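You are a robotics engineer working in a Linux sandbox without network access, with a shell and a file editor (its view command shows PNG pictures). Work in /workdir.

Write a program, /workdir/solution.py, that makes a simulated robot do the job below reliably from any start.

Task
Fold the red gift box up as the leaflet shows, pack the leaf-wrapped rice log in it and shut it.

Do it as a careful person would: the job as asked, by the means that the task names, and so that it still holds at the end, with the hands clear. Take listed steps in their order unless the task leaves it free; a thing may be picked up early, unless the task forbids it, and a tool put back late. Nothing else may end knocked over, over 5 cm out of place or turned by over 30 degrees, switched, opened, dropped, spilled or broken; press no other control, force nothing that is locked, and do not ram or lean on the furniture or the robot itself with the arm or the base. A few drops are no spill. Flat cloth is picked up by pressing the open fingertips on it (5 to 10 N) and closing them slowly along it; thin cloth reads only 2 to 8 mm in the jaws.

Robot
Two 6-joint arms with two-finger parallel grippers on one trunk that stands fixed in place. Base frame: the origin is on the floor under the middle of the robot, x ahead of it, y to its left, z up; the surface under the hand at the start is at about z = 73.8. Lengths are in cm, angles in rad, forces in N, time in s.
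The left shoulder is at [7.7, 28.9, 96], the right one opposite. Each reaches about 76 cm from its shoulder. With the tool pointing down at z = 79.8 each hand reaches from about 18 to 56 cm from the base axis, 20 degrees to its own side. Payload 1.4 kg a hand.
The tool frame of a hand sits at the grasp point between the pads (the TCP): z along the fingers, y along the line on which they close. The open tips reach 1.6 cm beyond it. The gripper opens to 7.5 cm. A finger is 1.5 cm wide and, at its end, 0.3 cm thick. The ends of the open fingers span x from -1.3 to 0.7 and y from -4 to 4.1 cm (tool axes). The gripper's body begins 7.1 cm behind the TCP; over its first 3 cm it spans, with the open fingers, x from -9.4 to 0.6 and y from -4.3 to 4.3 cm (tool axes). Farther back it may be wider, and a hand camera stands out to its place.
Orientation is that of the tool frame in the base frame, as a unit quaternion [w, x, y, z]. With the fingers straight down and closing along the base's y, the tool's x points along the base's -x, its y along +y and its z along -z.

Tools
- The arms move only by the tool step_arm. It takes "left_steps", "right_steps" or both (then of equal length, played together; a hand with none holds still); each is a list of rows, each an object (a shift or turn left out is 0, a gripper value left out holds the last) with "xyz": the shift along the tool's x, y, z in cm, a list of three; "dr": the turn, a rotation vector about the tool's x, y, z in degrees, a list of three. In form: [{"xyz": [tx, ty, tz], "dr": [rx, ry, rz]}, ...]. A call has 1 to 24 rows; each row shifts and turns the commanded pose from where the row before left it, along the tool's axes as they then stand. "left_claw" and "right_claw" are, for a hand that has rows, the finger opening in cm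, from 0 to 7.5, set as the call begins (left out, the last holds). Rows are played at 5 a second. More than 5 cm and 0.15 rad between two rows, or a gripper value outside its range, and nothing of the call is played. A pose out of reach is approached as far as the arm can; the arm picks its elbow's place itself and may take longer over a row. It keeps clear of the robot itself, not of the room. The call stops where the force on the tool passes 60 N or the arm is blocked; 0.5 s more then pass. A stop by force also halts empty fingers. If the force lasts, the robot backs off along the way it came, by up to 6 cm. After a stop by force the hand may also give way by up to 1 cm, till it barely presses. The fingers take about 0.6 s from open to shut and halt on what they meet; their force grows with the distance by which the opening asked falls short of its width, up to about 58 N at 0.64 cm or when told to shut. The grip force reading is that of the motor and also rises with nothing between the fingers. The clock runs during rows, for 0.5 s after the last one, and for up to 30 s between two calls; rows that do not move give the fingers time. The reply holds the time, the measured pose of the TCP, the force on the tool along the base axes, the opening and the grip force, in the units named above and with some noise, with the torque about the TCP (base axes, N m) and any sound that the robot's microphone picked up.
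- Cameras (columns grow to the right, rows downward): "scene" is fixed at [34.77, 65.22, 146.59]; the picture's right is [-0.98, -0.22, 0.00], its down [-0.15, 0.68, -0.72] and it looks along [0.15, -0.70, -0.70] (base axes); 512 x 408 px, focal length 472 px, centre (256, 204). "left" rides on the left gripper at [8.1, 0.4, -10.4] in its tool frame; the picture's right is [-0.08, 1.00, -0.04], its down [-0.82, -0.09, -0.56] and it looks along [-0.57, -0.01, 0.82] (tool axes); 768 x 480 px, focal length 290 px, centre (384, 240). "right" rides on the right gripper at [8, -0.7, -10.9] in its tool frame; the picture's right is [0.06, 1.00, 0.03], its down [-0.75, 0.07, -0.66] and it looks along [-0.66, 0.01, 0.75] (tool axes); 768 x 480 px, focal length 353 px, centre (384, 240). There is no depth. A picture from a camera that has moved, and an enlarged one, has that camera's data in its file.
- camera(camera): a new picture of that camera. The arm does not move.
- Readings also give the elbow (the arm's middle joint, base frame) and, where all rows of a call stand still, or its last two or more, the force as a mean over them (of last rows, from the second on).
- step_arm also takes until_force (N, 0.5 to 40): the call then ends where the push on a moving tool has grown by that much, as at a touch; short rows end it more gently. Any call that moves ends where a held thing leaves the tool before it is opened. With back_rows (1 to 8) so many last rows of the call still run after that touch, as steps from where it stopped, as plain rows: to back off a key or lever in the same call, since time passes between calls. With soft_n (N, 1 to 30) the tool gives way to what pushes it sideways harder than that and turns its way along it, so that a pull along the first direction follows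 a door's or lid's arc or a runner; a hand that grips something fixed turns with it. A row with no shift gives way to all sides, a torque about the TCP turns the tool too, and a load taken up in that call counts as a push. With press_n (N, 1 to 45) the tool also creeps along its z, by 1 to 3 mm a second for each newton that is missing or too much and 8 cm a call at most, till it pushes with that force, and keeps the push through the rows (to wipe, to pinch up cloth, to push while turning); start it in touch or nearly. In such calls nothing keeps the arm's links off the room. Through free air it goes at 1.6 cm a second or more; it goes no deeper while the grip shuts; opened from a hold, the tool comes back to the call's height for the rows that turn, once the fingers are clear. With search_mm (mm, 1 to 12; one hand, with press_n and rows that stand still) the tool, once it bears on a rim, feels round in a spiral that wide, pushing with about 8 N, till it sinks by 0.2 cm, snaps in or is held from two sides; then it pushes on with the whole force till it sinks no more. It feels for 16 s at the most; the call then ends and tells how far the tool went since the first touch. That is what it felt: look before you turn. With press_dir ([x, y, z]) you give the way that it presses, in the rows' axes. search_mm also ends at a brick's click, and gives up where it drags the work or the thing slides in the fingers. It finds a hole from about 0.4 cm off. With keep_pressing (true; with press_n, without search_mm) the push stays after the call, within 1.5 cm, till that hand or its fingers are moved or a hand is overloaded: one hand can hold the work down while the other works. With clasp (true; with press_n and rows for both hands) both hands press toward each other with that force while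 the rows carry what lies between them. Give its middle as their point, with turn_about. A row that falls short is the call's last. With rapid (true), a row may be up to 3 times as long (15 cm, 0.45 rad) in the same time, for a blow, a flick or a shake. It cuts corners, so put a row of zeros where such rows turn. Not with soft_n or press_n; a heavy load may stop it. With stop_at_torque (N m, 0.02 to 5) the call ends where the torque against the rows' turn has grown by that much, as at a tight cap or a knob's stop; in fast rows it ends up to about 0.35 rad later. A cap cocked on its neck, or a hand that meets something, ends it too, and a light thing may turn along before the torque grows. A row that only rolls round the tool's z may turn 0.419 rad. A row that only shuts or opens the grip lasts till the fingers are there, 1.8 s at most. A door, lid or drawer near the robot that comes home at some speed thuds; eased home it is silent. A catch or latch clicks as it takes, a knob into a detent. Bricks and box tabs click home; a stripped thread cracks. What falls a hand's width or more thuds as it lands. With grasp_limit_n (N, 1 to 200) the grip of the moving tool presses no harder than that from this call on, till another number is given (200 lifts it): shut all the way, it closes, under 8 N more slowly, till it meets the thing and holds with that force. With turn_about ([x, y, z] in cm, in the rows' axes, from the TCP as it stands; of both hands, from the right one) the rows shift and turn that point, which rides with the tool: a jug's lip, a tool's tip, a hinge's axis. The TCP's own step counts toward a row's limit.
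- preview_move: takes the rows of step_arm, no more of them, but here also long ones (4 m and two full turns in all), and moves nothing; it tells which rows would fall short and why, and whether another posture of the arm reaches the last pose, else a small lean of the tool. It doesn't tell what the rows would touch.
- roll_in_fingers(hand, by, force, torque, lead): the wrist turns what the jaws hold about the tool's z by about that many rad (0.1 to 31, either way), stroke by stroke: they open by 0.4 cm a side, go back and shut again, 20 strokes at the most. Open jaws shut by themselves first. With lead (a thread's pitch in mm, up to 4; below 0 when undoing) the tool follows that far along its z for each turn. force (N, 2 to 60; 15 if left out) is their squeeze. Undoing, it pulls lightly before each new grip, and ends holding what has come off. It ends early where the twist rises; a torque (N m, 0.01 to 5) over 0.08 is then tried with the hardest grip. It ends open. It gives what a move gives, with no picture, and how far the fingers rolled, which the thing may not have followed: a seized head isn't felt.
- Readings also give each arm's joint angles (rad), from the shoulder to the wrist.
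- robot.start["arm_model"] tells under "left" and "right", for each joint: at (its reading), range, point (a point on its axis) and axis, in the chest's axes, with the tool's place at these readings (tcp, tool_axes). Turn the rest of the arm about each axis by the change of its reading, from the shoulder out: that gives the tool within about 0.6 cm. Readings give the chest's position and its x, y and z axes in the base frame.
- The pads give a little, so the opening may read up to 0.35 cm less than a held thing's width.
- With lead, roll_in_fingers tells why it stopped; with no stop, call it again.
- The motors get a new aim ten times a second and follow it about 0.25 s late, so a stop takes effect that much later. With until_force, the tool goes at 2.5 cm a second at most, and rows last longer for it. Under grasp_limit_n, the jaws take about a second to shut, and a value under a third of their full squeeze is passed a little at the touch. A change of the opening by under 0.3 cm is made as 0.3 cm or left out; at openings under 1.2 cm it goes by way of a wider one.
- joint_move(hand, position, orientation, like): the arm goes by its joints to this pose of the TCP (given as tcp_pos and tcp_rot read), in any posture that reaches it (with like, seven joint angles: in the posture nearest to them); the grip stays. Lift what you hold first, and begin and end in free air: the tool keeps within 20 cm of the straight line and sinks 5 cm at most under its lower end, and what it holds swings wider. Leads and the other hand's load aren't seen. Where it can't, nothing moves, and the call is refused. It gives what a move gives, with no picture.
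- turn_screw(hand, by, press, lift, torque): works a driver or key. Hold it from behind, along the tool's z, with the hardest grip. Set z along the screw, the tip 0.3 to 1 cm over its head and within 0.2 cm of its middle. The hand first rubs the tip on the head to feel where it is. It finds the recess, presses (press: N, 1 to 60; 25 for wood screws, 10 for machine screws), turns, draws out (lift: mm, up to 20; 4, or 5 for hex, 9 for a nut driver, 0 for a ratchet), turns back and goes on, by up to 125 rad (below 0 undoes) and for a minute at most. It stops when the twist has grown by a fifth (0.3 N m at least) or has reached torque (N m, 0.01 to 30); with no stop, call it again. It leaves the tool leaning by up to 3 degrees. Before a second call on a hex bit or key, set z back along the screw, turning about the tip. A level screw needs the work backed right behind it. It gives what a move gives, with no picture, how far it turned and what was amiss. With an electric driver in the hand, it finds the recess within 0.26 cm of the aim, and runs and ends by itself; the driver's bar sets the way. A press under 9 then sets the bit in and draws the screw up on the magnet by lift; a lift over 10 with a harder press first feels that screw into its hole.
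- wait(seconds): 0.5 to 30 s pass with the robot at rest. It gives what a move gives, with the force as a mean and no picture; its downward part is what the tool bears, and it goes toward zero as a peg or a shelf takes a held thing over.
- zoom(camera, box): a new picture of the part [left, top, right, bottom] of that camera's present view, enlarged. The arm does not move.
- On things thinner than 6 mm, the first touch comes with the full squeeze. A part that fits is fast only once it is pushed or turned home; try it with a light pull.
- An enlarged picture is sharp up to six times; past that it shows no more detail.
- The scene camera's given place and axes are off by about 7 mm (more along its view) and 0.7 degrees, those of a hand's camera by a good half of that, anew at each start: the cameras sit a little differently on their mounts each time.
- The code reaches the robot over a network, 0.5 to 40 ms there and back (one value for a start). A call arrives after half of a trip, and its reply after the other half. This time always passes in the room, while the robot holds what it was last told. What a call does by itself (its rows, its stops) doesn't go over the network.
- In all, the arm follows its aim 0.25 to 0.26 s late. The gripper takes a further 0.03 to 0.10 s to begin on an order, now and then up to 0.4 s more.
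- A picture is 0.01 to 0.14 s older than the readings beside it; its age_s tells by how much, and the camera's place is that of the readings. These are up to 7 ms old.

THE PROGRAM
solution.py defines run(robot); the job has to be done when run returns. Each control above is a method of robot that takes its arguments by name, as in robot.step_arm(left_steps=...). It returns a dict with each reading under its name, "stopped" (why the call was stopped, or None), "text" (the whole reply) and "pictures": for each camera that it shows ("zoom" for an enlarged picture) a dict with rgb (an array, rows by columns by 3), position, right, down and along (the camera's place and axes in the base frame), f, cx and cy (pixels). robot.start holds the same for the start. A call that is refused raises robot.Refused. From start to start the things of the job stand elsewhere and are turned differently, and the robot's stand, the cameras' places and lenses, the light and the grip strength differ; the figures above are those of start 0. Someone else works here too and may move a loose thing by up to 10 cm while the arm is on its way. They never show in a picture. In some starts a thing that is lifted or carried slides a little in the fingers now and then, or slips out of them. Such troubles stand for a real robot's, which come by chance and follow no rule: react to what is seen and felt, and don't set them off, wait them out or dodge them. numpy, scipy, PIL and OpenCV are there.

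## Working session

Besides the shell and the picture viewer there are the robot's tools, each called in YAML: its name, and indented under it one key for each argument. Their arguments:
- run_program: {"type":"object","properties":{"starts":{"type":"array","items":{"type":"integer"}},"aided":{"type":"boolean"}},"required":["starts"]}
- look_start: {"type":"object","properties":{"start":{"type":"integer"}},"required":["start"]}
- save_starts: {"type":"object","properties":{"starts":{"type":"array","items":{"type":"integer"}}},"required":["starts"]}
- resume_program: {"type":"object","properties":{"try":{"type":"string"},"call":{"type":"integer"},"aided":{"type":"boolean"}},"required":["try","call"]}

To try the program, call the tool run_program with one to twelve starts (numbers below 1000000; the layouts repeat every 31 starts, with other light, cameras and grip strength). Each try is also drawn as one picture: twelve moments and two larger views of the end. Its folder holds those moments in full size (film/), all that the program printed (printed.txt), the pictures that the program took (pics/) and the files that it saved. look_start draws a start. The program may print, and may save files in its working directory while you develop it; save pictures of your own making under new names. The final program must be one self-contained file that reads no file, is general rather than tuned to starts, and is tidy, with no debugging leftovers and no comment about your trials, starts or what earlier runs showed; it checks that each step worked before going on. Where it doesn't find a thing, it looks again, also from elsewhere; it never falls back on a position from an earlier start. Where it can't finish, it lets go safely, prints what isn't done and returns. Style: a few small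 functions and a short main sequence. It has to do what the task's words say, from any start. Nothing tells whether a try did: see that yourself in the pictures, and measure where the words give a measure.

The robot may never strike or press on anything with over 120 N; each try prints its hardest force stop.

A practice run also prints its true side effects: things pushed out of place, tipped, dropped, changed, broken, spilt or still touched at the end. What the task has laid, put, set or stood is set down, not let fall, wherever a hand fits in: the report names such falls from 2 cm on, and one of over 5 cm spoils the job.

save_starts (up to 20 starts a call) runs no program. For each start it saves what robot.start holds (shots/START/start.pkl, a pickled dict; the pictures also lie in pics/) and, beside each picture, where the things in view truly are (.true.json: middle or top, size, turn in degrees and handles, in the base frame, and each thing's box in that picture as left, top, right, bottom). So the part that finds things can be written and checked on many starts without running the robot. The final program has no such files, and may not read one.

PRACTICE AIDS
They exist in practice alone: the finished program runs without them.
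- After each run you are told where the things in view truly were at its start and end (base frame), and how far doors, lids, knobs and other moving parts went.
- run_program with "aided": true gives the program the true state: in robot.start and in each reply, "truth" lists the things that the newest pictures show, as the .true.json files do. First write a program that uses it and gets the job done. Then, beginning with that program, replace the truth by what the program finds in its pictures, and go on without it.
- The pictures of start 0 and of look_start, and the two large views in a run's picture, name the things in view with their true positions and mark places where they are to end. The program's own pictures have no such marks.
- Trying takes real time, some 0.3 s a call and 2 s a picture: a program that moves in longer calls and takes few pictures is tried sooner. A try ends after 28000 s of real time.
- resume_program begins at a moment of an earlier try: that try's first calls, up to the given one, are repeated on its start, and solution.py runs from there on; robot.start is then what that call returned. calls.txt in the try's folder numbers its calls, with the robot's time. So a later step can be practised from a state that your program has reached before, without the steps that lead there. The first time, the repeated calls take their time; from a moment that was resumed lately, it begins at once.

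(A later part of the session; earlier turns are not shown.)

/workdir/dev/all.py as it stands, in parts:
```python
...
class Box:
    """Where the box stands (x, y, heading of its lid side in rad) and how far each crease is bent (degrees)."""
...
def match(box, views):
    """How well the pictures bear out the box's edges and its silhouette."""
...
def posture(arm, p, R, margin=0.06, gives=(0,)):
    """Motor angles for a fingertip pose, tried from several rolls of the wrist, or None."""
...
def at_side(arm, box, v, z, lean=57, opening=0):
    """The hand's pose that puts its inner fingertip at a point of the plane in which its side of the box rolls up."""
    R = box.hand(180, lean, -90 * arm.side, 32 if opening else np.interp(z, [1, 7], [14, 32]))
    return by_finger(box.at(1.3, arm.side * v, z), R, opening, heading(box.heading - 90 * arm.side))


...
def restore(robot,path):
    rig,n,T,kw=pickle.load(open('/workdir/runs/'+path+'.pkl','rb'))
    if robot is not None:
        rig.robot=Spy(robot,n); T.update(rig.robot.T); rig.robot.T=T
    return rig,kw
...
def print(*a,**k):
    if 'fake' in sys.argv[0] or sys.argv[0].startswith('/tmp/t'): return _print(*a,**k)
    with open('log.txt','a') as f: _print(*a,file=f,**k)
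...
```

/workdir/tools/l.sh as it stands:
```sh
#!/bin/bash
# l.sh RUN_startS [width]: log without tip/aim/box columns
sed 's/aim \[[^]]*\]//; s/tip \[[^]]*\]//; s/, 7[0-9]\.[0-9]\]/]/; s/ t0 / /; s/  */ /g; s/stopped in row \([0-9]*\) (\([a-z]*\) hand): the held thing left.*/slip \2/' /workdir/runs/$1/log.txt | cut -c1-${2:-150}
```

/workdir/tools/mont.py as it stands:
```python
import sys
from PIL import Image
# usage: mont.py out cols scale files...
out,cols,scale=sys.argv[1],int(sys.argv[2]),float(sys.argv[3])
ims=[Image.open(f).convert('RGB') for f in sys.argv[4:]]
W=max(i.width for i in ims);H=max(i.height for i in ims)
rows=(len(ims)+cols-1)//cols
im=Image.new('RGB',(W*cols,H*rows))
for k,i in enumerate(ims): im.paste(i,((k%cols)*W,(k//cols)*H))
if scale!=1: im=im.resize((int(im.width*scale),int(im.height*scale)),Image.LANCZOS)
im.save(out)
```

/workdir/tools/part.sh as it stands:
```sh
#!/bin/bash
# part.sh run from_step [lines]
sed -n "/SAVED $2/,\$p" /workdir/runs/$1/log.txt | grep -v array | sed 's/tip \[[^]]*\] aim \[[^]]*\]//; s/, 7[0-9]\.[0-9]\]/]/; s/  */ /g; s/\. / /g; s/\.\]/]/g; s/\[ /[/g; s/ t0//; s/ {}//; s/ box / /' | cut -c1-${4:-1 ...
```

```bash
cd /workdir && for s in 2 19 13; do echo "=== $s"; tools/part.sh 088_start$s raise_front 26 150; done
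```

```text
=== 2
SAVED raise_front call 235
#245 survey [47.1 6.8] 94 {B:6>-4 iL:-0>8} [46.2, 6.4] 94 t6 F=82
 pry tuck 1 60 |6.88 -1.25 t-1.2 F23 g6 |5.25 -1.36 t40.6 F9 g2 |3.80 -0.14 t22.9 F2 g0 
#257 survey [47.2 6.8] 95 {B:6>-4 tuck:19>15 iL:-0>7} [46.3, 6.5] 94 t6 tuck=19
#265 up F [-2 2 -0] [46.3, 6.4] 94 B=65 lid=12 tuck=29
#268 off F [0 -0 1] [46.3, 6.4] 94 B=43 lid=3 tuck=24
#275 96 push 1.6 far 7.70 a 83 [47.2 6.83 1.66] [46.5, 6.0] 93 B=72 lid=9 tuck=22
#277 106 push 3.4 far 7.70 a 88 [47.2 6.83 1.66] [46.5, 6.0] 93 B=71 lid=17 tuck=19
#279 112 push 5.5 far 7.70 a 43 [47.2 6.83 1.66] [46.5, 6.0] 93 B=70 lid=24 tuck=25
#281 leaving F [0 1 12] [46.5, 6.0] 93 B=73 lid=23
#284 113 push 6.3 far 7.70 a 85 [47.2 6.83 1.66] [49.8, -4.3] 110 B=37 lid=11 tuck=23
#286 124 push 1.9 far 7.70 a 165 [46.92 10 1.66] [51.3, -8.7] 112 B=36
#288 136 push 0.0 far 7.70 a 155 [46.56 14.1 1.66] [51.3, -8.7] 111 B=35 lid=10 tuck=22
#290 148 push 0.0 far 7.70 a 149 [46.37 16.34 1.66] [51.3, -8.9] 111 t1 B=34
#292 148 push 0.0 far 7.70 a 150 [46.15 18.79 1.66] [51.3, -8.9] 111 
#300 survey [52.5 -9.2] 111 OFF[0.28 -0.64 -0.01] {B:34>38 lid:10>-4 tuck:22>47 eFL:-13>-1 wL:0>-9 eFR?:-13>10} [51.3, -8.9] 111 
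#303 survey [52.6 -9.3] 111 {eFR?:-13>7 oR?:0>8 iR?:-0>-15} [51.3, -8.9] 111 
#313 96 push 3.4 far 7.97 a 83 [52.58 -9.34 1.94] [51.4, -9.0] 111 B=81 lid=-6 tuck=2
#315 106 push 4.7 far 7.97 a 96 [52.58 -9.34 1.94] [51.4, -9.0] 111 B=96 lid=-19
#317 112 push 4.3 far 7.97 a 115 [52.58 -9.34 1.94] [51.4, -9.0] 111 B=120 lid=-45 tuck=4
#319 leaving F [-5 -1 12] [51.4, -9.0] 111 B=128 lid=-54
#322 113 push 3.4 far 7.97 a 121 [52.58 -9.34 1.94] [51.2, -8.9] 111 B=130 lid=-56
#324 124 push 1.7 far 7.97 a 139 [51.98 -7.77 1.94] [50.5, -8.0] 110 t1 B=144 lid=-62 tuck=3 eBL=-5 eBR=-5
Trouble in raise_back: the left hand cannot reach [49.8 -9 11.9]
 at [('raise_back', 1464), ('bend_back_wall', 1139), ('move', 272), ('track', 266)]
#330 survey [52.4 -15.4] 115 OFF[1.13 0.23 -0 ] {B:71>27 lid:-36>22 tuck:16>20 eFL:-13>-9 eBL:-0>4 wL:0>12 eBR?:-0>3 oR?:0>4 iR?:-0>-12 wR:0>48} [50.1
=== 19
SAVED raise_front call 251
#261 survey [44.6 6.4] 94 {B:5>-4} [44.0, 6.3] 94 t5 F=82
 pry tuck 0 60 |6.78 -0.84 t-1.1 F22 g6 |2.62 -0.19 t39.2 F5 g0 |0.00 2.30 t23.3 F-4 g0 
#273 survey [44.7 6.2] 94 {B:5>-3 iR?:-0>8} [44.1, 6.2] 94 t5 tuck=7
 pry tuck 7 60 |4.38 0.23 t-1.5 F7 g5 |4.38 -0.34 t40.3 F12 g4 |4.38 0.25 t23.1 F5 g5 
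#284 survey [44.5 6.1] 93 {B:5>-4} [43.8, 6.1] 93 t5 tuck=22
#292 up F [-2 2 -0] [43.8, 6.1] 93 B=64 lid=12 tuck=32
#295 off F [-0 -0 0] [43.8, 6.1] 93 B=43 lid=4 tuck=25
#302 96 push 2.3 far 8.14 a 75 [44.47 6.15 1.63] [44.0, 5.7] 92 B=72 lid=8 tuck=23
#304 106 push 4.2 far 8.14 a 83 [44.47 6.15 1.63] [44.0, 5.7] 92 B=74 lid=12 tuck=21
#306 112 push 6.0 far 8.14 a 90 [44.47 6.15 1.63] [44.0, 5.7] 92 B=73 lid=19 tuck=17
#308 leaving F [0 -0 13] [44.0, 5.7] 92 B=78 lid=15 tuck=24
#311 113 push 7.0 far 8.14 a 58 [44.47 6.15 1.63] [50.8, -4.9] 107 B=35 lid=5 tuck=23 eFL=-9
#313 124 push 2.9 far 8.14 a 161 [44.27 9.61 1.63] [53.3, -7.8] 111 
#315 136 push 0.9 far 8.14 a 153 [44.05 13.3 1.63] [53.3, -7.8] 111 
#317 148 push 0.9 far 8.14 a 148 [43.93 15.17 1.63] [53.3, -7.9] 111 
#319 148 push 0.5 far 8.14 a 151 [43.8 17.49 1.63] [53.4, -7.9] 112 
#327 survey [54.1 -8.6] 111 OFF[0.13 -0.7 -0.01] {tuck:23>30} [53.4, -7.9] 112 
#330 survey [54.2 -8.6] 111 {B:35>32 iR?:-0>-9} [53.4, -7.9] 112 
#340 96 push 4.5 far 8.38 a 84 [54.16 -8.63 1.94] [53.4, -7.9] 112 B=83 lid=-8 eFR=-9
#342 106 push 6.4 far 8.38 a 88 [54.16 -8.63 1.94] [53.4, -7.9] 112 B=89 lid=-11 tuck=2
#344 112 push 7.0 far 8.38 a 105 [54.16 -8.63 1.94] [53.4, -7.9] 112 B=107 lid=-29
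#346 leaving F [2 0 13] [53.4, -7.9] 112 B=122 lid=-47 tuck=3
#349 113 push 6.1 far 8.38 a 121 [54.16 -8.63 1.94] [53.3, -8.0] 112 B=123 lid=-48 eFL=-10 eFR=-10
#351 124 push 3.8 far 8.38 a 144 [53.83 -7.79 1.94] [52.5, -8.0] 110 t1 B=142 lid=-62 eBL=-3 eBR=-2
Trouble in raise_back: the left hand cannot reach [51.7 -9.1 12.3]
=== 13
SAVED raise_front call 176
 pry tuck -1 60 |6.78 -1.28 t-1.2 F22 g6 |3.59 -0.97 t39.8 F4 g0 |0.00 1.48 t23.0 F-3 g4 
#188 survey [42.4 4.8] 92 {B:6>-4 iR?:-0>12} [43.5, 5.7] 93 t6 F=87 tuck=11
 pry tuck 10 60 |5.87 -0.94 t-1.7 F8 g3 |4.80 -1.02 t41.1 F9 g5 |4.75 -0.40 t23.9 F1 g3 
#199 survey [42.1 3.7] 92 {B:6>-4 iR?:-0>9} [43.3, 4.5] 93 t6 tuck=18
#207 up F [-1 2 -0] [43.2, 4.5] 93 B=66 lid=12 tuck=29
#210 off F [-0 0 0] [43.2, 4.5] 93 B=43 lid=3 tuck=24
#217 96 push 1.8 far 7.68 a 80 [42.11 3.66 1.6 ] [43.4, 3.4] 90 B=71 lid=9 tuck=22
#219 106 push 3.8 far 7.68 a 84 [42.11 3.66 1.6 ] [43.4, 3.4] 90 B=70 lid=15 tuck=20
#221 112 push 6.4 far 7.68 a 38 [42.11 3.66 1.6 ] [43.4, 3.4] 90 B=67 lid=26 tuck=24
#223 leaving F [2 -1 13] [43.4, 3.4] 90 B=71 lid=25
#226 113 push 7.0 far 7.68 a 82 [42.11 3.66 1.6 ] [44.2, -8.7] 101 F=86 B=34 lid=11 tuck=22
#228 124 push 2.7 far 7.68 a 163 [42.01 6.98 1.6 ] [45.3, -12.4] 102 
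#230 136 push 0.6 far 7.68 a 155 [41.91 10.71 1.6 ] [45.3, -12.4] 102 
#232 148 push 0.4 far 7.68 a 150 [41.85 12.62 1.6 ] [45.5, -12.7] 101 t1 B=33
#234 148 push 0.0 far 7.68 a 151 [41.78 14.91 1.6 ] [45.5, -12.7] 101 B=32 lid=10
#242 survey [47.2 -12.8] 104 OFF[2.86 0.74 0.08] {F:86>62 B:32>44 lid:10>-17 tuck:22>55 eFL:-13>5 wL:0>10 eBR?:0>-20 wR?:0>-12} [45.5, -12.7] 101 
#245 survey [44.3 -14.4] 100 OFF[-0.06 -0.79 0.01] [45.5, -12.7] 101 
 !! 253 stopped in row 3 (left hand): the held thing left the tool; the commanded pose is now the stopped in row 3 (left hand): the held thing left th
#257 96 push 4.0 far 7.79 a 69 [44.29 -14.36 1.75] [46.2, -14.5] 104 B=51 lid=25 tuck=3 eFL=-12 eFR=-10
#259 106 push 7.0 far 7.79 a 37 [44.29 -14.36 1.75] [46.2, -14.7] 104 B=20 lid=65 tuck=2 eFR=-8
#261 112 push 7.0 far 7.79 a 10 [44.29 -14.36 1.75] [46.1, -15.0] 104 B=2 lid=86
#263 leaving F [1 -1 2] [46.0, -15.4] 104 lid=88 eFR=-5
#266 113 push 7.0 far 7.79 a 16 [44.29 -14.36 1.75] [45.5, -17.0] 103 t2 lid=86 tuck=3
#268 124 push 1.7 far 7.79 a 175 [43.44 -9.75 1.75] [45.7, -19.6] 102 t1 B=3 lid=90
#270 136 push 0.0 far 7.79 a 165 [42.48 -4.54 1.75] [44.7, -14.6] 97 t3 B=9 lid=93 eBL=2 oL=2
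```

```bash
cd /workdir && for s in 082_start13 082_start17 088_start4 088_start0 088_start21; do echo "=== $s"; tools/part.sh $s raise_front 60 120 | sed '/SAVED raise_back/q' | grep "push\|leaving\|survey" | tail -n +2; done; diff <(sed -n '/^def bend_back_wall/,/^def turn_box/p' bak/081/f_fold.py) <(sed -n '/^def bend_back_wall/,/^def turn_box/p' dev/f_fold.py); ls runs/088_start2/pics | grep png | tail -40 | tr '\n' ' '
```

```text
=== 082_start13
#197 survey [44.5 5.8] 94 [45.4, 7.2] 95 F=87 tuck=5
#208 survey [43.7 5.6] 93 [44.5, 6.9] 94 tuck=16
#226 96 push 2.7 far 7.92 a 88 [43.69 5.57 1.62] [44.5, 6.3] 95 B=81 lid=-7 tuck=2
#228 106 push 4.4 far 7.92 a 92 [43.69 5.57 1.62] [44.4, 6.3] 95 B=85
#230 112 push 5.6 far 7.92 a 102 [43.69 5.57 1.62] [44.4, 6.3] 95 B=97 lid=-19
#232 leaving F [1 0 12] [44.3, 6.3] 95 B=121 lid=-47 tuck=4
#235 113 push 4.6 far 7.92 a 123 [43.69 5.57 1.62] [43.1, 8.2] 92 F=86 B=140 lid=-63 tuck=3
#237 124 push 2.8 far 7.92 a 139 [43.59 7.44 1.62] [43.4, 8.5] 93 B=142 lid=-52 eBL=-2 eBR=-2
#239 136 push 2.4 far 7.92 a 139 [43.47 9.69 1.62] [43.1, 11.0] 93 B=143 lid=-39 eBL=-3 eBR=-3
#241 148 push 3.3 far 7.92 a 140 [43.42 10.76 1.62] [43.3, 12.2] 92 B=144 lid=-27 tuck=2 eBL=-4 eBR=-4
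#243 148 push 4.0 far 7.92 a 142 [43.37 11.74 1.62] [43.2, 13.1] 92 lid=-28 eBL=-5 eBR=-5
#251 survey [44.7 7.1] 100 {lid:-28>-34 tuck:10>26 wR:0>10} [45.5, 8.5] 100 B=80 tuck=10
=== 082_start17
#218 survey [41.8 4.7] 95 [43.5, 4.5] 96 
#229 survey [41.8 4.2] 96 [43.6, 3.9] 96 
#240 survey [41.9 3.7] 96 [43.6, 3.5] 96 F=84
#251 survey [41.9 2.8] 96 [43.7, 2.6] 96 tuck=19
#269 96 push 3.6 far 8.20 a 87 [41.92 2.83 1.68] [43.5, 2.5] 97 B=86 lid=-11
#271 106 push 5.2 far 8.20 a 92 [41.92 2.83 1.68] [43.5, 2.5] 98 B=92 lid=-15 tuck=2
#273 112 push 5.6 far 8.20 a 109 [41.92 2.83 1.68] [43.5, 2.5] 98 B=112 lid=-36 tuck=3
#275 leaving F [1 1 13] [43.5, 2.5] 98 B=118 lid=-42
#278 113 push 5.3 far 8.20 a 115 [41.92 2.83 1.68] [43.3, 2.5] 97 B=119 lid=-44 tuck=4
#280 124 push 3.3 far 8.20 a 142 [41.74 4.5 1.68] [42.6, 3.3] 95 B=140 lid=-52 tuck=3 eBL=-2 eBR=-2
#282 136 push 2.6 far 8.20 a 142 [41.6 5.82 1.68] [42.2, 4.9] 96 B=142 lid=-40 eBL=-4 eBR=-4
#284 148 push 3.1 far 8.20 a 144 [41.62 5.66 1.68] [42.3, 4.9] 96 B=144 lid=-32 tuck=2 eBL=-6 eBR=-6
#286 148 push 3.4 far 8.20 a 146 [41.62 5.66 1.68] [42.3, 4.9] 96 B=145 lid=-33 eBL=-8 eBR=-8
#294 survey [41.5 5.7] 98 [43.2, 5.5] 98 B=81 lid=-20 tuck=11
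=== 088_start4
#259 survey [43 5.7] 94 [42.9, 6.5] 95 tuck=7
#270 survey [42.8 4.8] 93 [42.7, 5.6] 94 tuck=23
#288 96 push 2.7 far 8.05 a 88 [42.8 4.84 1.63] [43.0, 5.4] 96 F=85 B=86 lid=-12
#290 106 push 4.3 far 8.05 a 93 [42.8 4.84 1.63] [43.0, 5.4] 96 B=92 lid=-15 tuck=2
#292 112 push 4.6 far 8.05 a 109 [42.8 4.84 1.63] [43.0, 5.5] 96 B=112 lid=-35
#294 leaving F [-2 -1 13] [42.9, 5.5] 96 B=118 lid=-43 tuck=3
#297 113 push 4.4 far 8.05 a 115 [42.8 4.84 1.63] [42.8, 5.5] 96 B=120 lid=-44
#299 124 push 2.8 far 8.05 a 137 [42.71 6.59 1.63] [41.7, 6.9] 93 B=141 lid=-52 eBL=-2 eBR=-2
#301 136 push 2.6 far 8.05 a 138 [42.63 8.04 1.63] [41.5, 8.6] 93 B=142 lid=-40 eBL=-4 eBR=-4
#303 148 push 3.6 far 8.05 a 140 [42.64 7.94 1.63] [41.5, 8.7] 93 B=144 lid=-31 tuck=2 eBL=-6 eBR=-6
#305 148 push 4.2 far 8.05 a 143 [42.63 7.95 1.63] [41.5, 8.7] 93 B=146 lid=-32 eBL=-7 eBR=-7
#313 survey [42.5 8.3] 94 [42.3, 9.0] 95 B=82 lid=-22 tuck=12
=== 088_start0
#263 96 push 3.3 far 8.05 a 88 [42.37 6.09 1.65] [43.9, 5.9] 95 B=87 lid=-13
#265 106 push 4.6 far 8.05 a 95 [42.37 6.09 1.65] [43.9, 5.9] 95 B=95 lid=-18 tuck=2
#267 112 push 4.7 far 8.05 a 111 [42.37 6.09 1.65] [43.9, 5.9] 95 B=114 lid=-38 tuck=3
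#269 leaving F [0 0 9] [43.9, 6.0] 95 B=122 lid=-46 tuck=4
#272 113 push 4.1 far 8.05 a 118 [42.37 6.09 1.65] [43.7, 5.9] 95 lid=-47
#274 124 push 2.5 far 8.05 a 138 [42.24 7.71 1.65] [42.9, 6.8] 92 B=139 lid=-51 tuck=3 eBL=-2 eBR=-2
#276 136 push 2.3 far 8.05 a 138 [42.14 8.97 1.65] [42.7, 8.5] 93 B=141 lid=-39 eBL=-3 eBR=-3
#278 148 push 3.1 far 8.05 a 141 [42.15 8.87 1.65] [42.7, 8.6] 93 B=144 lid=-32 tuck=2 eBL=-7 eBR=-7
#280 148 push 3.6 far 8.05 a 144 [42.15 8.81 1.65] [42.7, 8.6] 93 B=146 lid=-34 eBL=-10 eBR=-10
#288 survey [41.8 9.7] 95 {lid:-20>-26 tuck:9>26} [43.4, 9.5] 94 B=82 lid=-20 tuck=9 eBL=-2 eBR=-2?
=== 088_start21
#304 survey [45.4 3.9] 90 [44.5, 3.5] 89 tuck=16
#322 96 push 3.2 far 8.13 a 88 [45.36 3.87 1.56] [44.7, 3.5] 90 B=85 lid=-11
#324 106 push 4.9 far 8.13 a 92 [45.36 3.87 1.56] [44.7, 3.5] 90 B=90 lid=-12 tuck=2
#326 112 push 5.5 far 8.13 a 107 [45.36 3.87 1.56] [44.7, 3.5] 90 B=108 lid=-31
#328 leaving F [1 0 13] [44.7, 3.5] 90 B=122 lid=-46 tuck=3
#331 113 push 4.8 far 8.13 a 119 [45.36 3.87 1.56] [44.5, 3.6] 89 B=124 lid=-49 tuck=4
#333 124 push 3.2 far 8.13 a 138 [45.37 5.02 1.56] [44.3, 4.4] 88 B=140 lid=-52 tuck=3 eBR=-2
#335 136 push 2.9 far 8.13 a 139 [45.37 6.09 1.56] [44.5, 5.7] 89 B=142 lid=-40 eBL=-3 eBR=-3
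#337 148 push 3.8 far 8.13 a 141 [45.37 5.79 1.56] [44.5, 5.8] 89 B=143 lid=-31 tuck=2 eBL=-5 eBR=-5
#339 148 push 4.3 far 8.13 a 143 [45.37 5.67 1.56] [44.5, 5.8] 89 B=145 lid=-32 eBL=-6 eBR=-6
#347 survey [46 4.5] 94 [45.0, 4.2] 94 B=81 lid=-22 tuck=12
9c9
<     for angle in [*range(int(wall) + 15, 90, 15), 95, 98, 110, 122, 134, bend, bend]:
---
>     for angle in [*range(int(wall) + 15, 90, 15), 96, 106, 112, 113, 124, 136, bend, bend]:
11,12c11,12
<         p, R = on_lid(box, angle, np.interp(angle, [wall, 98, 150], [slope, 76, 114]), far)
<         press = np.interp(angle, [70, 95, 125, 145], [0, 6, 4, 1])
---
>         p, R = on_lid(box, angle, np.interp(angle, [wall, 96, 113, 150], [slope, 72, 77, 114]), far)
>         press = np.interp(angle, [80, 100, 113, 130, 148], [0, 5, 10, 7, 3])
14c14,15
<         if angle == 98:
---
>         if angle == 113:
>             shot(rig,box,'leaving',rig.right,(8,0))
268_right.png 269_zoom.png 278_left.png 279_right.png 280_zoom.png 291_left.png 292_right.png 293_zoom.png 302_right.png 305_right.png 313_zoom.png 315_zoom.png 317_zoom.png 319_zoom.png 322_zoom.png 324_zoom.png 326_zoom.png 328_zoom.png 330_zoom.png 336_left.png 337_right.png 338_zoom.png 340_left.png 341_right.png 342_zoom.png 352_zoom.png 354_zoom.png 356_zoom.png 358_zoom.png 362_zoom.png 364_zoom.png 368_left.png 369_right.png 370_zoom.png 371_left.png 372_right.png 373_zoom.png 374_left.png 375_right.png 376_zoom.png 
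```

```bash
cd /workdir && p=runs/088_start2/pics; python3 tools/mont.py /tmp/m.png 3 0.8 $p/302_right.png $p/305_right.png $p/313_zoom.png $p/317_zoom.png $p/319_zoom.png $p/352_zoom.png; grep -n "" runs/088_start2/calls.txt | sed -n 262,282p | cut -c1-200
```

```text
262:262 521.1 s step_arm
263:263 526.5 s step_arm
264:264 529.8 s step_arm
265:265 529.8 s camera
266:266 533.0 s step_arm
267:267 534.1 s step_arm
268:268 534.1 s camera
269:269 536.4 s step_arm
270:270 539.0 s step_arm
271:271 540.5 s step_arm
272:272 541.4 s step_arm
273:273 542.5 s step_arm
274:274 543.6 s step_arm
275:275 543.7 s zoom
276:276 544.6 s step_arm
277:277 544.6 s zoom
278:278 545.7 s step_arm
279:279 545.8 s zoom
280:280 546.7 s step_arm
281:281 546.7 s zoom
282:282 549.2 s step_arm
```

View /tmp/m.png

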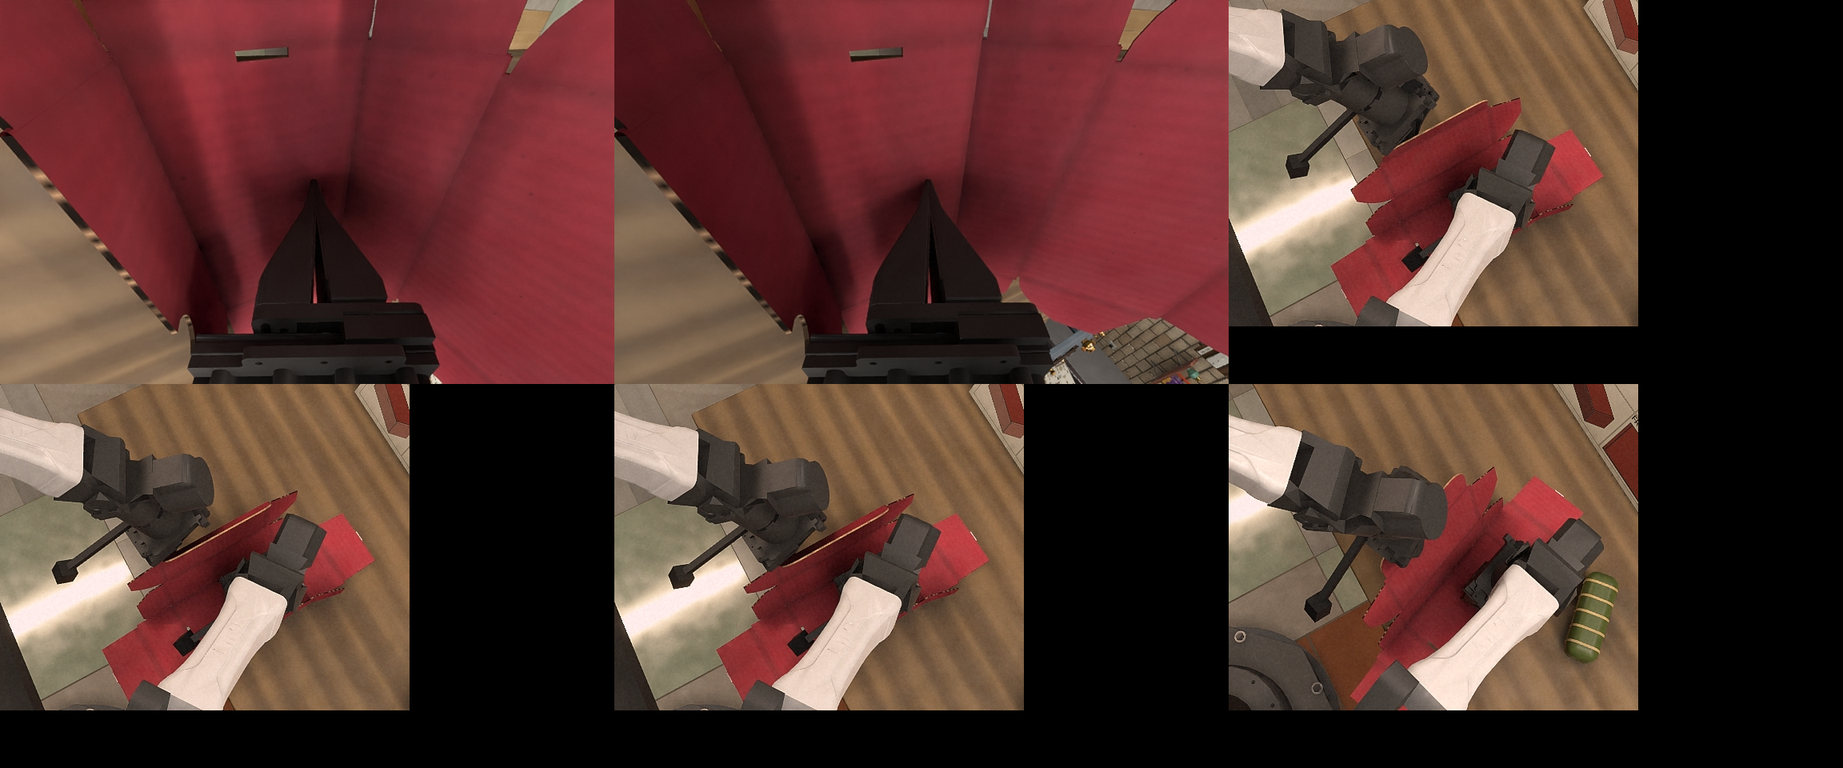

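```bash
cd /workdir && for s in 082_start13 082_start17 082_start9 088_start4 088_start0 088_start21 088_start2 088_start7 088_start19 088_start13 088_start17; do echo "=== $s $(tools/l.sh $s | grep -B1 -A2 ' up F' | head -4 | cut -c1-110 | sed 's/F \[[^]]*\]//; s/push.*\] \[/[/' | tr '\n' '|') $(grep -h 'over 166' runs/$s/log.txt | sed 's/.*box//' | cut -c1-70)"; done; diff <(sed -n '/^def lift_lid/,/^def bend_back/p' bak/081/f_fold.py) <(sed -n '/^def lift_lid/,/^def bend_back/p' dev/f_fold.py)
```

```text
=== 082_start13 #208 survey [43.7 5.6] 93 {} box [44.5, 6.9] 94 tuck=16|#216 up  box [44.2, 6.9] 93 B=76 lid=6 tuck=9|#219 off  box [44.2, 7.0] 94 B=36 tuck=18|#226 96 push 2.7 far 7.92 a 88 [43.69 5.57 1.62] box [44.5, 6.3] 95 B=81 lid=-7 tuck=2|  [43.0, 5.5, 74.8] 93 t0 F=149 eFL=-27 eFR=-27
=== 082_start17 #251 survey [41.9 2.8] 96 {} box [43.7, 2.6] 96 tuck=19|#259 up  box [43.4, 2.8] 98 B=76 lid=6 tuck=9|#262 off  box [43.4, 2.8] 97 B=36 tuck=17|#269 96 push 3.6 far 8.20 a 87 [41.92 2.83 1.68] box [43.5, 2.5] 97 B=86 lid=-11|  [44.2, 4.1, 73.7] 96 t0 F=146 eFL=-18 eFR=-18
=== 082_start9 #293 survey [42.3 4.4] 95 {} box [41.4, 4.7] 95 tuck=17|#301 up  box [41.3, 5.0] 96 B=75 lid=7 tuck=10|#304 off  box [41.3, 5.0] 95 B=35 tuck=20|#311 96 push 3.7 far 8.03 a 88 [42.32 4.37 1.65] box [41.6, 4.7] 95 B=86 lid=-12|  [36.7, 6.7, 75.0] 96 t0 F=150 eFL=-28 eFR=-28
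=== 088_start4 #270 survey [42.8 4.8] 93 {} box [42.7, 5.6] 94 tuck=23|#278 up  box [42.6, 5.9] 95 B=76 lid=6 tuck=9|#281 off  box [42.6, 5.9] 94 B=36 tuck=19|#288 96 push 2.7 far 8.05 a 88 [42.8 4.84 1.63] box [43.0, 5.4] 96 F=85 B=86 lid=-12|  [42.4, 6.3, 74.4] 106 t0 F=147 eFL=-21 eFR=-21
=== 088_start0 #245 survey [42.4 6.1] 95 {} box [43.9, 5.9] 94 F=87 tuck=9|#253 up  box [43.8, 6.1] 95 B=76 lid=7 tuck=8|#256 off  box [43.8, 6.1] 94 B=36 tuck=14|#263 96 push 3.3 far 8.05 a 88 [42.37 6.09 1.65] box [43.9, 5.9] 95 B=87 lid=-13|  [44.0, 6.4, 73.9] 94 t0 F=147 eFL=-23 eFR=-23
=== 088_start21 #304 survey [45.4 3.9] 90 {} box [44.5, 3.5] 89 tuck=16|#312 up  box [44.5, 3.8] 89 B=75 lid=6 tuck=9|#315 off  box [44.5, 3.8] 89 B=36 tuck=19|#322 96 push 3.2 far 8.13 a 88 [45.36 3.87 1.56] box [44.7, 3.5] 90 B=85 lid=-11|  [47.0, 3.6, 74.0] 89 t0 F=148 eFL=-23 eFR=-23
=== 088_start2 #257 survey [47.2 6.8] 95 {B:6>-4 tuck:19>15 iL:-0>7} box [46.3, 6.5] 94 t6 tuck=19|#265 up  box [46.3, 6.4] 94 B=65 lid=12 tuck=29|#268 off  box [46.3, 6.4] 94 B=43 lid=3 tuck=24|#275 96 push 1.6 far 7.70 a 83 [47.2 6.83 1.66] box [46.5, 6.0] 93 B=72 lid=9 tuck=22|  [44.9, 7.4, 73.5] 101 t0 F=150 B=6 eFL=-28 eFR=-28
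=== 088_start7 #335 survey [46.4 6.9] 94 {} box [45.3, 6.2] 94 t4 tuck=20|#343 up  box [45.2, 6.2] 94 B=65 lid=12 tuck=28|#346 off  box [45.2, 6.2] 94 B=43 lid=4 tuck=23|#353 96 push 2.8 far 8.29 a 75 [46.35 6.85 1.64] box [45.3, 6.2] 94 B=72 lid=8 tuck=21|  [43.7, 6.6, 75.1] 101 t0 F=149 B=4 eFL=-28 eFR=-28
=== 088_start19 #284 survey [44.5 6.1] 93 {B:5>-4} box [43.8, 6.1] 93 t5 tuck=22|#292 up  box [43.8, 6.1] 93 B=64 lid=12 tuck=32|#295 off  box [43.8, 6.1] 93 B=43 lid=4 tuck=25|#302 96 push 2.3 far 8.14 a 75 [44.47 6.15 1.63] box [44.0, 5.7] 92 B=72 lid=8 tuck=23|  [41.1, 6.9, 74.7] 95 t0 F=151 B=5 eFL=-28 eFR=-28
=== 088_start13 #199 survey [42.1 3.7] 92 {B:6>-4 iR?:-0>9} box [43.3, 4.5] 93 t6 tuck=18|#207 up  box [43.2, 4.5] 93 B=66 lid=12 tuck=29|#210 off  box [43.2, 4.5] 93 B=43 lid=3 tuck=24|#217 96 push 1.8 far 7.68 a 80 [42.11 3.66 1.6 ] box [43.4, 3.4] 90 B=71 lid=9 tuck=22|  [43.7, 6.1, 74.8] 93 t0 F=149 eFL=-28 eFR=-28
=== 088_start17 #228 survey [42.3 8.3] 94 {B:5>-2} box [44.0, 7.8] 94 t4 tuck=11|#236 up  box [44.1, 7.2] 94 B=4 tuck=22?|#239 off  box [44.1, 7.2] 94 tuck=15|#246 96 push 2.2 far 7.86 a 72 [42.3 8.35 1.65] box [44.1, 7.2] 94 |  [44.4, 6.6, 73.7] 98 t0 F=150 eFL=-28 eFR=-28
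```

```bash
cd /workdir && tools/part.sh 088_start21 fold_ears 60 135 | sed 's/F \[[^]]*\]//'
```

```text
SAVED fold_ears call 417
#422 pressed  [45.3, 3.9] -1 t1 F=92 B=60 eFR=88
#426 eased  [45.6, 4.0] -1 F=89
#432 survey [46.3 4.3] -1 [45.6, 4.0] -1 F=88
#437 pressed  [45.9, 4.2] -5 t1 B=92 lid=-24 eBR=87
#441 eased  [45.7, 4.2] -4 B=89
#444 survey [46.2 4.4] -5 {eFR:88>97} [45.7, 4.2] -4 
#448 up  [45.4, 4.1] -3 eBR=88 oL=90 tL=7 iL=20
#453 survey [46.2 4.1] -3 {iL?:14>10 eFR:88>97} [45.4, 4.0] -3 eBR=89 oL=46 iL=13?
#456 (13, 8.799999999999999)  [45.4, 4.0] -3 oL=43 iL=12
#458 (8.4, 9.6)  [45.6, 4.1] -4 eBR=88 oL=71
#460 (6.2, 9.2)  [45.9, 4.0] -5 eBR=86 oL=90 iL=10
#462 (4.8, 8.0)  [46.3, 3.8] -8 eBR=85
#464 (4.2, 5.8)  [46.4, 3.8] -8 
#466 (4.6, 4.2)  [46.5, 3.7] -9 eBR=84
#468 (5.5, 2.5)  [46.8, 3.7] -10 eBR=82 oL=89 tL=2 iL=11
#470 (6.4, 1.6)  [46.9, 3.6] -11 oL=90 iL=12
 !! 471 stopped in row 2 (left hand): the held thing left the tool; the commanded pose is now the stopped in row 2 (left hand): the hel
#474 (7.5, 2)  [47.2, 3.5] -11 oL=88 iL=13
#476 shut 0.18  [47.2, 3.0] -8 t1 B=91 eBL=91 eBR=86 oL=90 iL=2
#481 lean 0 is -0 gap 0.16 g30 z5.5  [47.9, 3.1] -5 B=87 eBL=94 oL=91 tL=-2
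#483 lean 4 is 13 gap 0.15 g29 z0.5  [44.5, 1.0] -3 F=87 B=77 eBL=90 tL=92 iL=11
#485 lean 8 is 17 gap 0.15 g29 z0.3  [44.4, 1.0] -3 tL=96
#487 lean 12 is 21 gap 0.15 g29 z0.3  [44.3, 1.0] -3 tL=99 iL=12
#489 lean 16 is 24 gap 0.15 g29 z0.3  [44.1, 1.1] -3 tL=101 iL=13
#491 lean 20 is 28 gap 0.15 g28 z0.3  [44.1, 1.1] -3 eFL=111 tL=104 iL=15
#493 eased 0.27  [44.0, -0.3] -3 eFL=98 oL=4 tL=82 iL=28
#501 survey [45.2 -4.7] -1 {oL:12>15} [44.6, -5.0] -1 lid=-25? oL=12 tL=58 iL=11
#504 survey [45.2 -4.7] -1 {oL:12>15} [44.6, -5.0] -1 
#509 pressed  [46.5, -4.2] -9 t2 B=92 eBR=85 oR=2
#514 eased  [46.5, -4.6] -10 t3 B=86
#517 survey [46.9 -4.5] -10 [46.5, -4.6] -10 t3 
#521 up  [46.3, -4.7] -9 t3 eBR=86 oL=58 tL=74 iL=13
#526 survey [46.7 -4.7] -9 [46.3, -4.7] -9 t3 oL=23? tL=58? iL=11?
#530 up  [46.1, -4.7] -8 t3 eBR=87 oL=60 tL=72 iL=13
#535 survey [46.5 -4.8] -7 [46.1, -4.7] -8 t3 oL=23? tL=58? iL=11?
#541 survey [46.5 -4.4] -8 [45.9, -4.7] -8 B=80? oL=22
#546 pressed  [48.1, -3.8] -17 t2 B=92 eBR=83
#551 eased  [48.1, -4.3] -18 t3 B=85
#554 survey [48.6 -4.3] -18 [48.1, -4.3] -18 t3 
#560 survey [48.9 -3.9] -19 [48.1, -4.3] -19 B=80? oL=21
#565 pressed  [51.4, -3.4] -33 t3 B=92 eBR=78 oR=3
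#570 eased  [51.3, -3.6] -33 t4 B=84 eBR=80 oR=2
#573 survey [51.9 -3.4] -33 {lid:-25>-18 eBR:80>76 wR:0>-11} [51.3, -3.6] -33 t4 
#576 survey [51.9 -3.6] -33 {B:84>78 lid:-25>-12 wL:0>10} [51.3, -3.6] -33 t4 
#582 survey [52.1 -3.3] -35 [51.3, -3.7] -35 B=80
#587 pressed  [56.1, -3.6] -55 t4 B=91 eBR=72 oR=4
#592 eased  [56.1, -3.7] -54 t4 B=84 eBR=74 oR=2
#595 survey [56.4 -3.5] -54 {B:84>75 lid:-25>-8 oL?:21>28 iL?:69>60 iR:14>2} [56.1, -3.7] -54 t4 
#598 survey [56.3 -3.5] -54 {iL?:69>60 iR:14>-3} [56.1, -3.7] -54 t4 
#604 survey [56.5 -3.1] -54 [55.7, -3.5] -54 B=77
#609 pressed  [57.1, -2.8] -51 B=92 eBR=92
#614 eased  [57.2, -2.8] -51 B=81
#617 survey [57.8 -2.8] -51 [57.2, -2.8] -51 
Trouble in roll_left: the back wall could not be held upright
 at [('roll_left', 1544), ('roll_side', 1508), ('hold_back_wall', 1524), ('until', 1410)]
#624 survey [58 -2.4] -51 [57.2, -2.8] -51 
Trouble in roll_left: the left hand cannot reach [57.8 4.2 9 ]
 at [('put_in_place', 1438), ('turn_box', 1162), ('fly', 855)]
#629 survey [58 -2.4] -51 [57.2, -2.8] -51 
```

```bash
cd /workdir && tools/part.sh 088_start0 fold_ears 85 125 | sed 's/\[4[0-9]\.[0-9], [0-9]\.[0-9]\]//'
```

```text
SAVED fold_ears call 379
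#384 pressed F [-3 -1 5]  1 t1 F=92 B=61 eFR=90
#389 eased F [4 2 4]  1 F=89
#395 survey [42.1 4 ] 2  1 F=88
#400 pressed F [3 2 3]  0 B=92 eFR=89 eBR=88
#404 eased F [-5 -4 6]  -1 B=89 eBR=87
#407 survey [41.4 4 ] 0  -1 
#411 up F [-1 2 2]  -1 eBR=88 oL=90 tL=7 iL=17
#416 survey [41.1 3.9] 0 {iL?:12>8}  -1 oL=46 iL=11?
#419 (13, 8.799999999999999) F [1 1 4]  -1 oL=44 iL=10
#421 (8.4, 9.6) F [4 3 -2]  -1 eBR=87 oL=72
#423 (6.2, 9.2) F [-1 4 4]  -2 eBL=93 eBR=86 oL=91 tL=5
#425 (4.8, 8.0) F [-1 5 5]  -4 eBL=96 eBR=85
#427 (4.2, 5.8) F [-4 3 8]  -5 eBL=94 eBR=84 oL=90 tL=2
#429 (4.6, 4.2) F [-7 4 11]  -5 tL=3
 !! 430 stopped in row 2 (left hand): the force on the tool passed its limit at 80 N (the readings stopped in row 2 (left han
#432 (5.5, 2.5) F [2 -0 -1]  -7 t1 eBL=92 eBR=83 oL=88 tL=2 iL=11
#434 (6.4, 1.6) F [-9 5 21]  -7 B=90 eBR=82 oL=90 tL=3
#436 (7.5, 2) F [-0 -1 14]  -8 
#438 shut 0.20 F [-2 2 15]  -7 t1 eBL=96 eBR=84 tL=2
#443 lean 0 is 0 gap 0.16 g34 z4.9 F [-2 3 26]  -4 eBL=98 oL=91
#445 lean 4 is 15 gap 0.13 g35 z0.2 F [2 -1 11]  -2 F=87 B=79 lid=-23 eBL=91 tL=101 iL=5
#447 lean 8 is 18 gap 0.13 g35 z-0.0 F [4 -2 14]  -2 tL=104
#449 lean 12 is 21 gap 0.13 g34 z-0.1 F [4 -1 17]  -2 tL=107 iL=6
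#451 lean 16 is 24 gap 0.13 g35 z-0.1 F [5 -2 19]  -2 tL=108 iL=7
#453 lean 20 is 28 gap 0.13 g35 z-0.1 F [4 -1 18]  -2 eFL=114 tL=110 iL=10
#455 eased 0.20 F [-1 2 0]  -3 eFL=98 tL=98 iL=15
#463 survey [39.5 -4.5] -2 [41.0, -4.8] -2 B=78? oL=12? tL=62 iL=6
#466 survey [39.5 -4.5] -2 [41.0, -4.8] -2 
#471 pressed F [4 3 7] [43.4, -2.9] -14 t2 B=92 eBR=80 oR=2
#476 eased F [-3 -1 -0] [43.5, -2.7] -13 t4 B=86 eBR=82
#479 survey [42.4 -3.3] -11 OFF[0.42 -0.91 0.02] {F:87>74 lid:-23>-16 tuck:9>-5 eFL:98>91 eBR:82>87 oR:2>-7 iR:16>30 wR:0>-31
#483 up F [-0 1 1] [43.5, -2.7] -14 t4 eBR=81 oL=66 tL=78 iL=8
#488 survey [42.4 -3 ] -13 {oL?:25>28 iL?:69>73 wR:0>-36} [43.5, -2.7] -14 t4 oL=25? tL=63? iL=6?
#491 (13, 7.6000000000000005) F [6 0 -3] [43.5, -2.7] -14 t4 oL=40 tL=73 iL=7
#493 (8.4, 8.4) F [7 1 -3] [43.5, -2.7] -13 t4 eBR=82 oL=73 tL=77
#495 (6.2, 8.0) F [-1 2 1] [43.4, -3.0] -14 t3 B=85 oL=80 tL=78 iL=8
#497 (4.8, 7.4) F [3 -1 -2] [43.4, -3.1] -14 t3 B=86 oL=90 tL=80
#499 (4.2, 5.8) F [-1 1 2] [43.5, -3.1] -14 t3 eBL=92 eBR=81 tL=93 iL=11
#501 (4.6, 4.2) F [-1 1 4] [43.6, -3.3] -15 t3 eFL=97 eBR=80 oL=91 tL=95 iL=20
#503 (5.5, 2.5) F [2 -1 2] [43.6, -3.4] -16 t2 eFL=94 oL=90 tL=102 iL=36
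#505 (6.4, 1.6) F [-0 1 3] [43.4, -3.3] -16 t1 eFL=93 eBL=91 eBR=79 tL=103 iL=50
 !! 506 stopped in row 2 (left hand): the held thing left the tool; the commanded pose is now the stopped in row 2 (left hand
#509 (7.5, 2) F [3 -2 1] [43.3, -3.3] -16 t1 eFL=89 eBL=89 oL=89 tL=92 iL=75
#511 shut 0.58 F [2 -1 -0] [43.1, -3.3] -15 t1 B=87 eFL=90 eBL=90 eBR=80 oL=90 tL=73 iL=107
#516 lean 0 is 0 gap 0.58 g32 z1.5 F [-2 1 13] [42.6, -3.0] -14 t1 B=86 tL=75 iL=106
#518 lean 4 is 4 gap 0.65 g37 z1.3 F [-2 1 17] [42.6, -3.0] -14 t1 tL=78 iL=102
#520 lean 8 is 6 gap 0.79 g45 z0.8 F [-0 -0 23] [42.6, -2.9] -15 t1 tL=82 iL=98
 !! 521 heard: click
#522 lean 12 is 10 gap 1.09 g38 z0.5 F [-1 2 24] [42.6, -2.9] -15 t2 tL=92 iL=89
#524 eased 1.43 F [-6 5 6] [42.5, -2.9] -15 B=87 tL=96 iL=85
#532 survey [41.2 -2.6] -15 [42.5, -2.9] -15 F=88? B=88? eFL=89 eBL=89? tL=95
#536 rim [-0.72 0.15 -0.48] F [3 -2 23] [42.5, -2.9] -15 t2 tL=97 iL=83
SAVED roll_left call 539
#550 survey [41.5 3.2] 0  0 F=90 eFL=90
#558 survey [41.6 3.1] 0  0 eBL=90 iL=84
#562 up F [-2 -1 0]  1 iR=17?
#567 survey [41.7 3.8] 1  1 
#571 up F [-1 -1 1]  1 
#576 survey [41.7 3.7] 1  0 
#580 up F [-1 -1 1]  1 iR=16?
#585 survey [41.8 4.5] 2  1 
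#589 up F [-1 -2 2]  2 
#594 survey [41.9 4.7] 3  2 
#598 up F [-1 -1 2]  2 
#603 survey [41.9 4.7] 3  2 iR=13?
Trouble in roll_right: a side does not lock
 at [('roll_right', 1548), ('roll_side', 1507), ('until', 1410)]
#611 survey [39.7 4.7] 11 {iL:179>176}  11 lid=-24 tL=95
#622 survey [41.6 2.7] -0  -1 
#630 survey [41.5 2.7] -0 {iL:180>173}  -1 tL=96
#634 up F [-2 -2 1]  -1 
#639 survey [41.4 2.7] -0 {iR?:12>-6}  -1 
#643 up F [-1 -2 2]  -1 
#648 survey [41.4 2.7] -1 {iL:180>173 iR?:12>-18}  -1 
#652 up F [-2 -1 0]  -1 
#657 survey [41.4 2.8] -1 {iL:180>173 iR?:12>-15}  -1 
#661 up F [-3 -1 0]  -1 
#666 survey [41.4 2.8] -1 {iL:180>173 iR?:12>-19}  -1 
#670 up F [-2 -1 1]  -1 
#675 survey [41.4 2.7] -1 {iL:180>173 iR?:12>-14}  -1 
Trouble in roll_right: a side does not lock
 at [('roll_right', 1548), ('roll_side', 1507), ('until', 1410)]
 !! 677 left hand oor: row 1 (row 1: the arm can't take that pose from this posture; short by 0.0 cm and 0.087 rad)
#684 survey [41.2 2.8] 1 {iL:179>187 iR:12>9}  0 eBL=89 tL=95
```

```bash
cd /workdir && cat > /tmp/t1.py <<'E'
import sys,re; sys.path.insert(0,'/workdir/dev')
from all import *
rig=restore(None,'088_start0/roll_left')[0]; box=Box((42,3,0))
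for arm in rig.arms:
    for st in [(20.5,6.3,55,5.6),(16,6.6,55,5.6),(21.9,0.1),(18.9,0)]:
        p,R=at_side(arm,box,*st); o=st[3] if len(st)>2 else 0
        c=[(x, side * y, -back) for side in (1, -1) for x, y, back in ((0.6, o / 2 + 0.2, 0), (-0.5, o / 2 + 0.2, 0),(-4.2,o/2+2.3,5.2), (-10, 5, 7), (10.5, 2.5, 9.5), (-8, 3, 20))]
        print(arm.name,st,(p+np.array(c)@R.T)[:,2].reshape(2,-1).min(0),posture(arm,p,R,0,(0,)) is not None)
for r in ['088_start0','088_start21','088_start4','087_start9']:
    for l in open('/workdir/runs/%s/log.txt'%r):
        m=re.match(r'#(\d+) (\(.*?\)|shut \S+) tip \[(.*?)\] aim \[(.*?)\] F \[(.*?)\]',l)
        if m:
            t,a,F=[np.array(m[i].split(),float) for i in (3,4,5)]
            print('%.1f/%.0f'%((t-a)[2],F[2]),end='\n' if 'shut' in m[2] else ' ')
E
python3 /tmp/t1.py; grep "pry" runs/088_start0/log.txt | tail -3;  tools/part.sh 088_start4 fold_ears 70 125 | grep -A3 " up "
```

```text
left (20.5, 6.3, 55, 5.6) [ 1.37  1.7   3.63  6.36  3.39 13.71] True
left (16, 6.6, 55, 5.6) [ 1.67  2.    3.93  6.66  3.69 14.01] True
left (21.9, 0.1) [-0.15 -0.    1.47  0.92  1.64  9.21] True
left (18.9, 0) [-0.25 -0.1   1.37  0.82  1.54  9.11] True
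right (20.5, 6.3, 55, 5.6) [ 1.37  1.7   3.63  6.36  3.39 13.71] True
right (16, 6.6, 55, 5.6) [ 1.67  2.    3.93  6.66  3.69 14.01] True
right (21.9, 0.1) [-0.15 -0.    1.47  0.92  1.64  9.21] True
right (18.9, 0) [-0.25 -0.1   1.37  0.82  1.54  9.11] True
0.2/4 0.8/-2 1.4/4 1.6/5 2.1/8 2.8/11 0.0/-1 4.3/21 3.6/14 4.1/15
-0.2/-3 -0.3/-3 -0.4/1 -0.6/-2 0.3/2 0.6/4 1.1/2 0.9/3 0.0/1 0.2/-0
-0.1/-1 0.6/-3 1.0/5 1.2/4 1.8/3 2.5/7 4.0/11 4.9/14 3.5/11 4.0/12
0.1/2 -0.1/4 -0.2/-1 -0.2/-1 0.4/2 0.5/3 0.8/1 0.5/0 -0.1/-1 -0.1/0
-0.3/2 -0.4/-1 -0.4/-2 -0.3/-2 0.4/3 0.3/1 0.5/2 0.2/1 -0.4/0 -0.7/0
0.0/-1 -0.3/-0 -0.2/-3 0.0/-1 0.6/-1 0.5/2 0.6/5 0.3/1 -0.1/-1 -0.3/-2
0.0/5 -0.4/-1 -0.0/0 -0.2/-2 0.6/1 0.7/1 0.7/2 0.5/1 -0.4/-1 -0.4/0
0.0/3 -0.4/-1 -0.3/-2 -0.8/-4 0.0/1 0.3/1 0.6/0 0.2/0 -0.2/-3 -0.3/-0
   pry left inner -2 50 |7.28 -1.05 t-1.4 F20 g6 |5.74 -0.79 t33.6 F9 g5 |4.37 0.30 t22.4 F-2 g0 
   pry right inner -2 50 |7.14 -0.72 t-0.7 F21 g4 |5.13 -0.30 t34.3 F9 g14 |4.65 0.41 t23.0 F0 g7 
   pry right inner 6 50 |6.73 -0.90 t-1.0 F7 g6 |5.92 -1.00 t33.7 F12 g2 |5.24 -0.30 t22.6 F3 g6 
#439 up F [-2 1 1] [42.2, 1.9] 6 eBR=92 oL=87 tL=6 iL=30
#444 survey [42.6 1.4] 6 {iL?:22>17 iR:20>36} [42.2, 1.9] 6 oL=44 iL=20?
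#447 (13, 8.799999999999999) F [-2 1 2] [42.2, 1.9] 6 oL=62 tL=2 iL=21
#449 (8.4, 9.6) F [-5 1 4] [42.2, 1.9] 6 oL=88 tL=3 iL=24
--
#503 up F [-1 -0 2] [41.1, 2.3] 4 eFR=89 oR=86 tR=8 iR=32
#508 survey [41 1.8] 4 [41.1, 2.3] 4 oR=44 iR=20?
#511 (13, 8.799999999999999) F [-2 -1 2] [41.1, 2.3] 4 oR=62 tR=2
#513 (8.4, 9.6) F [2 -2 -1] [41.1, 2.3] 4 oR=87 tR=4 iR=25
```

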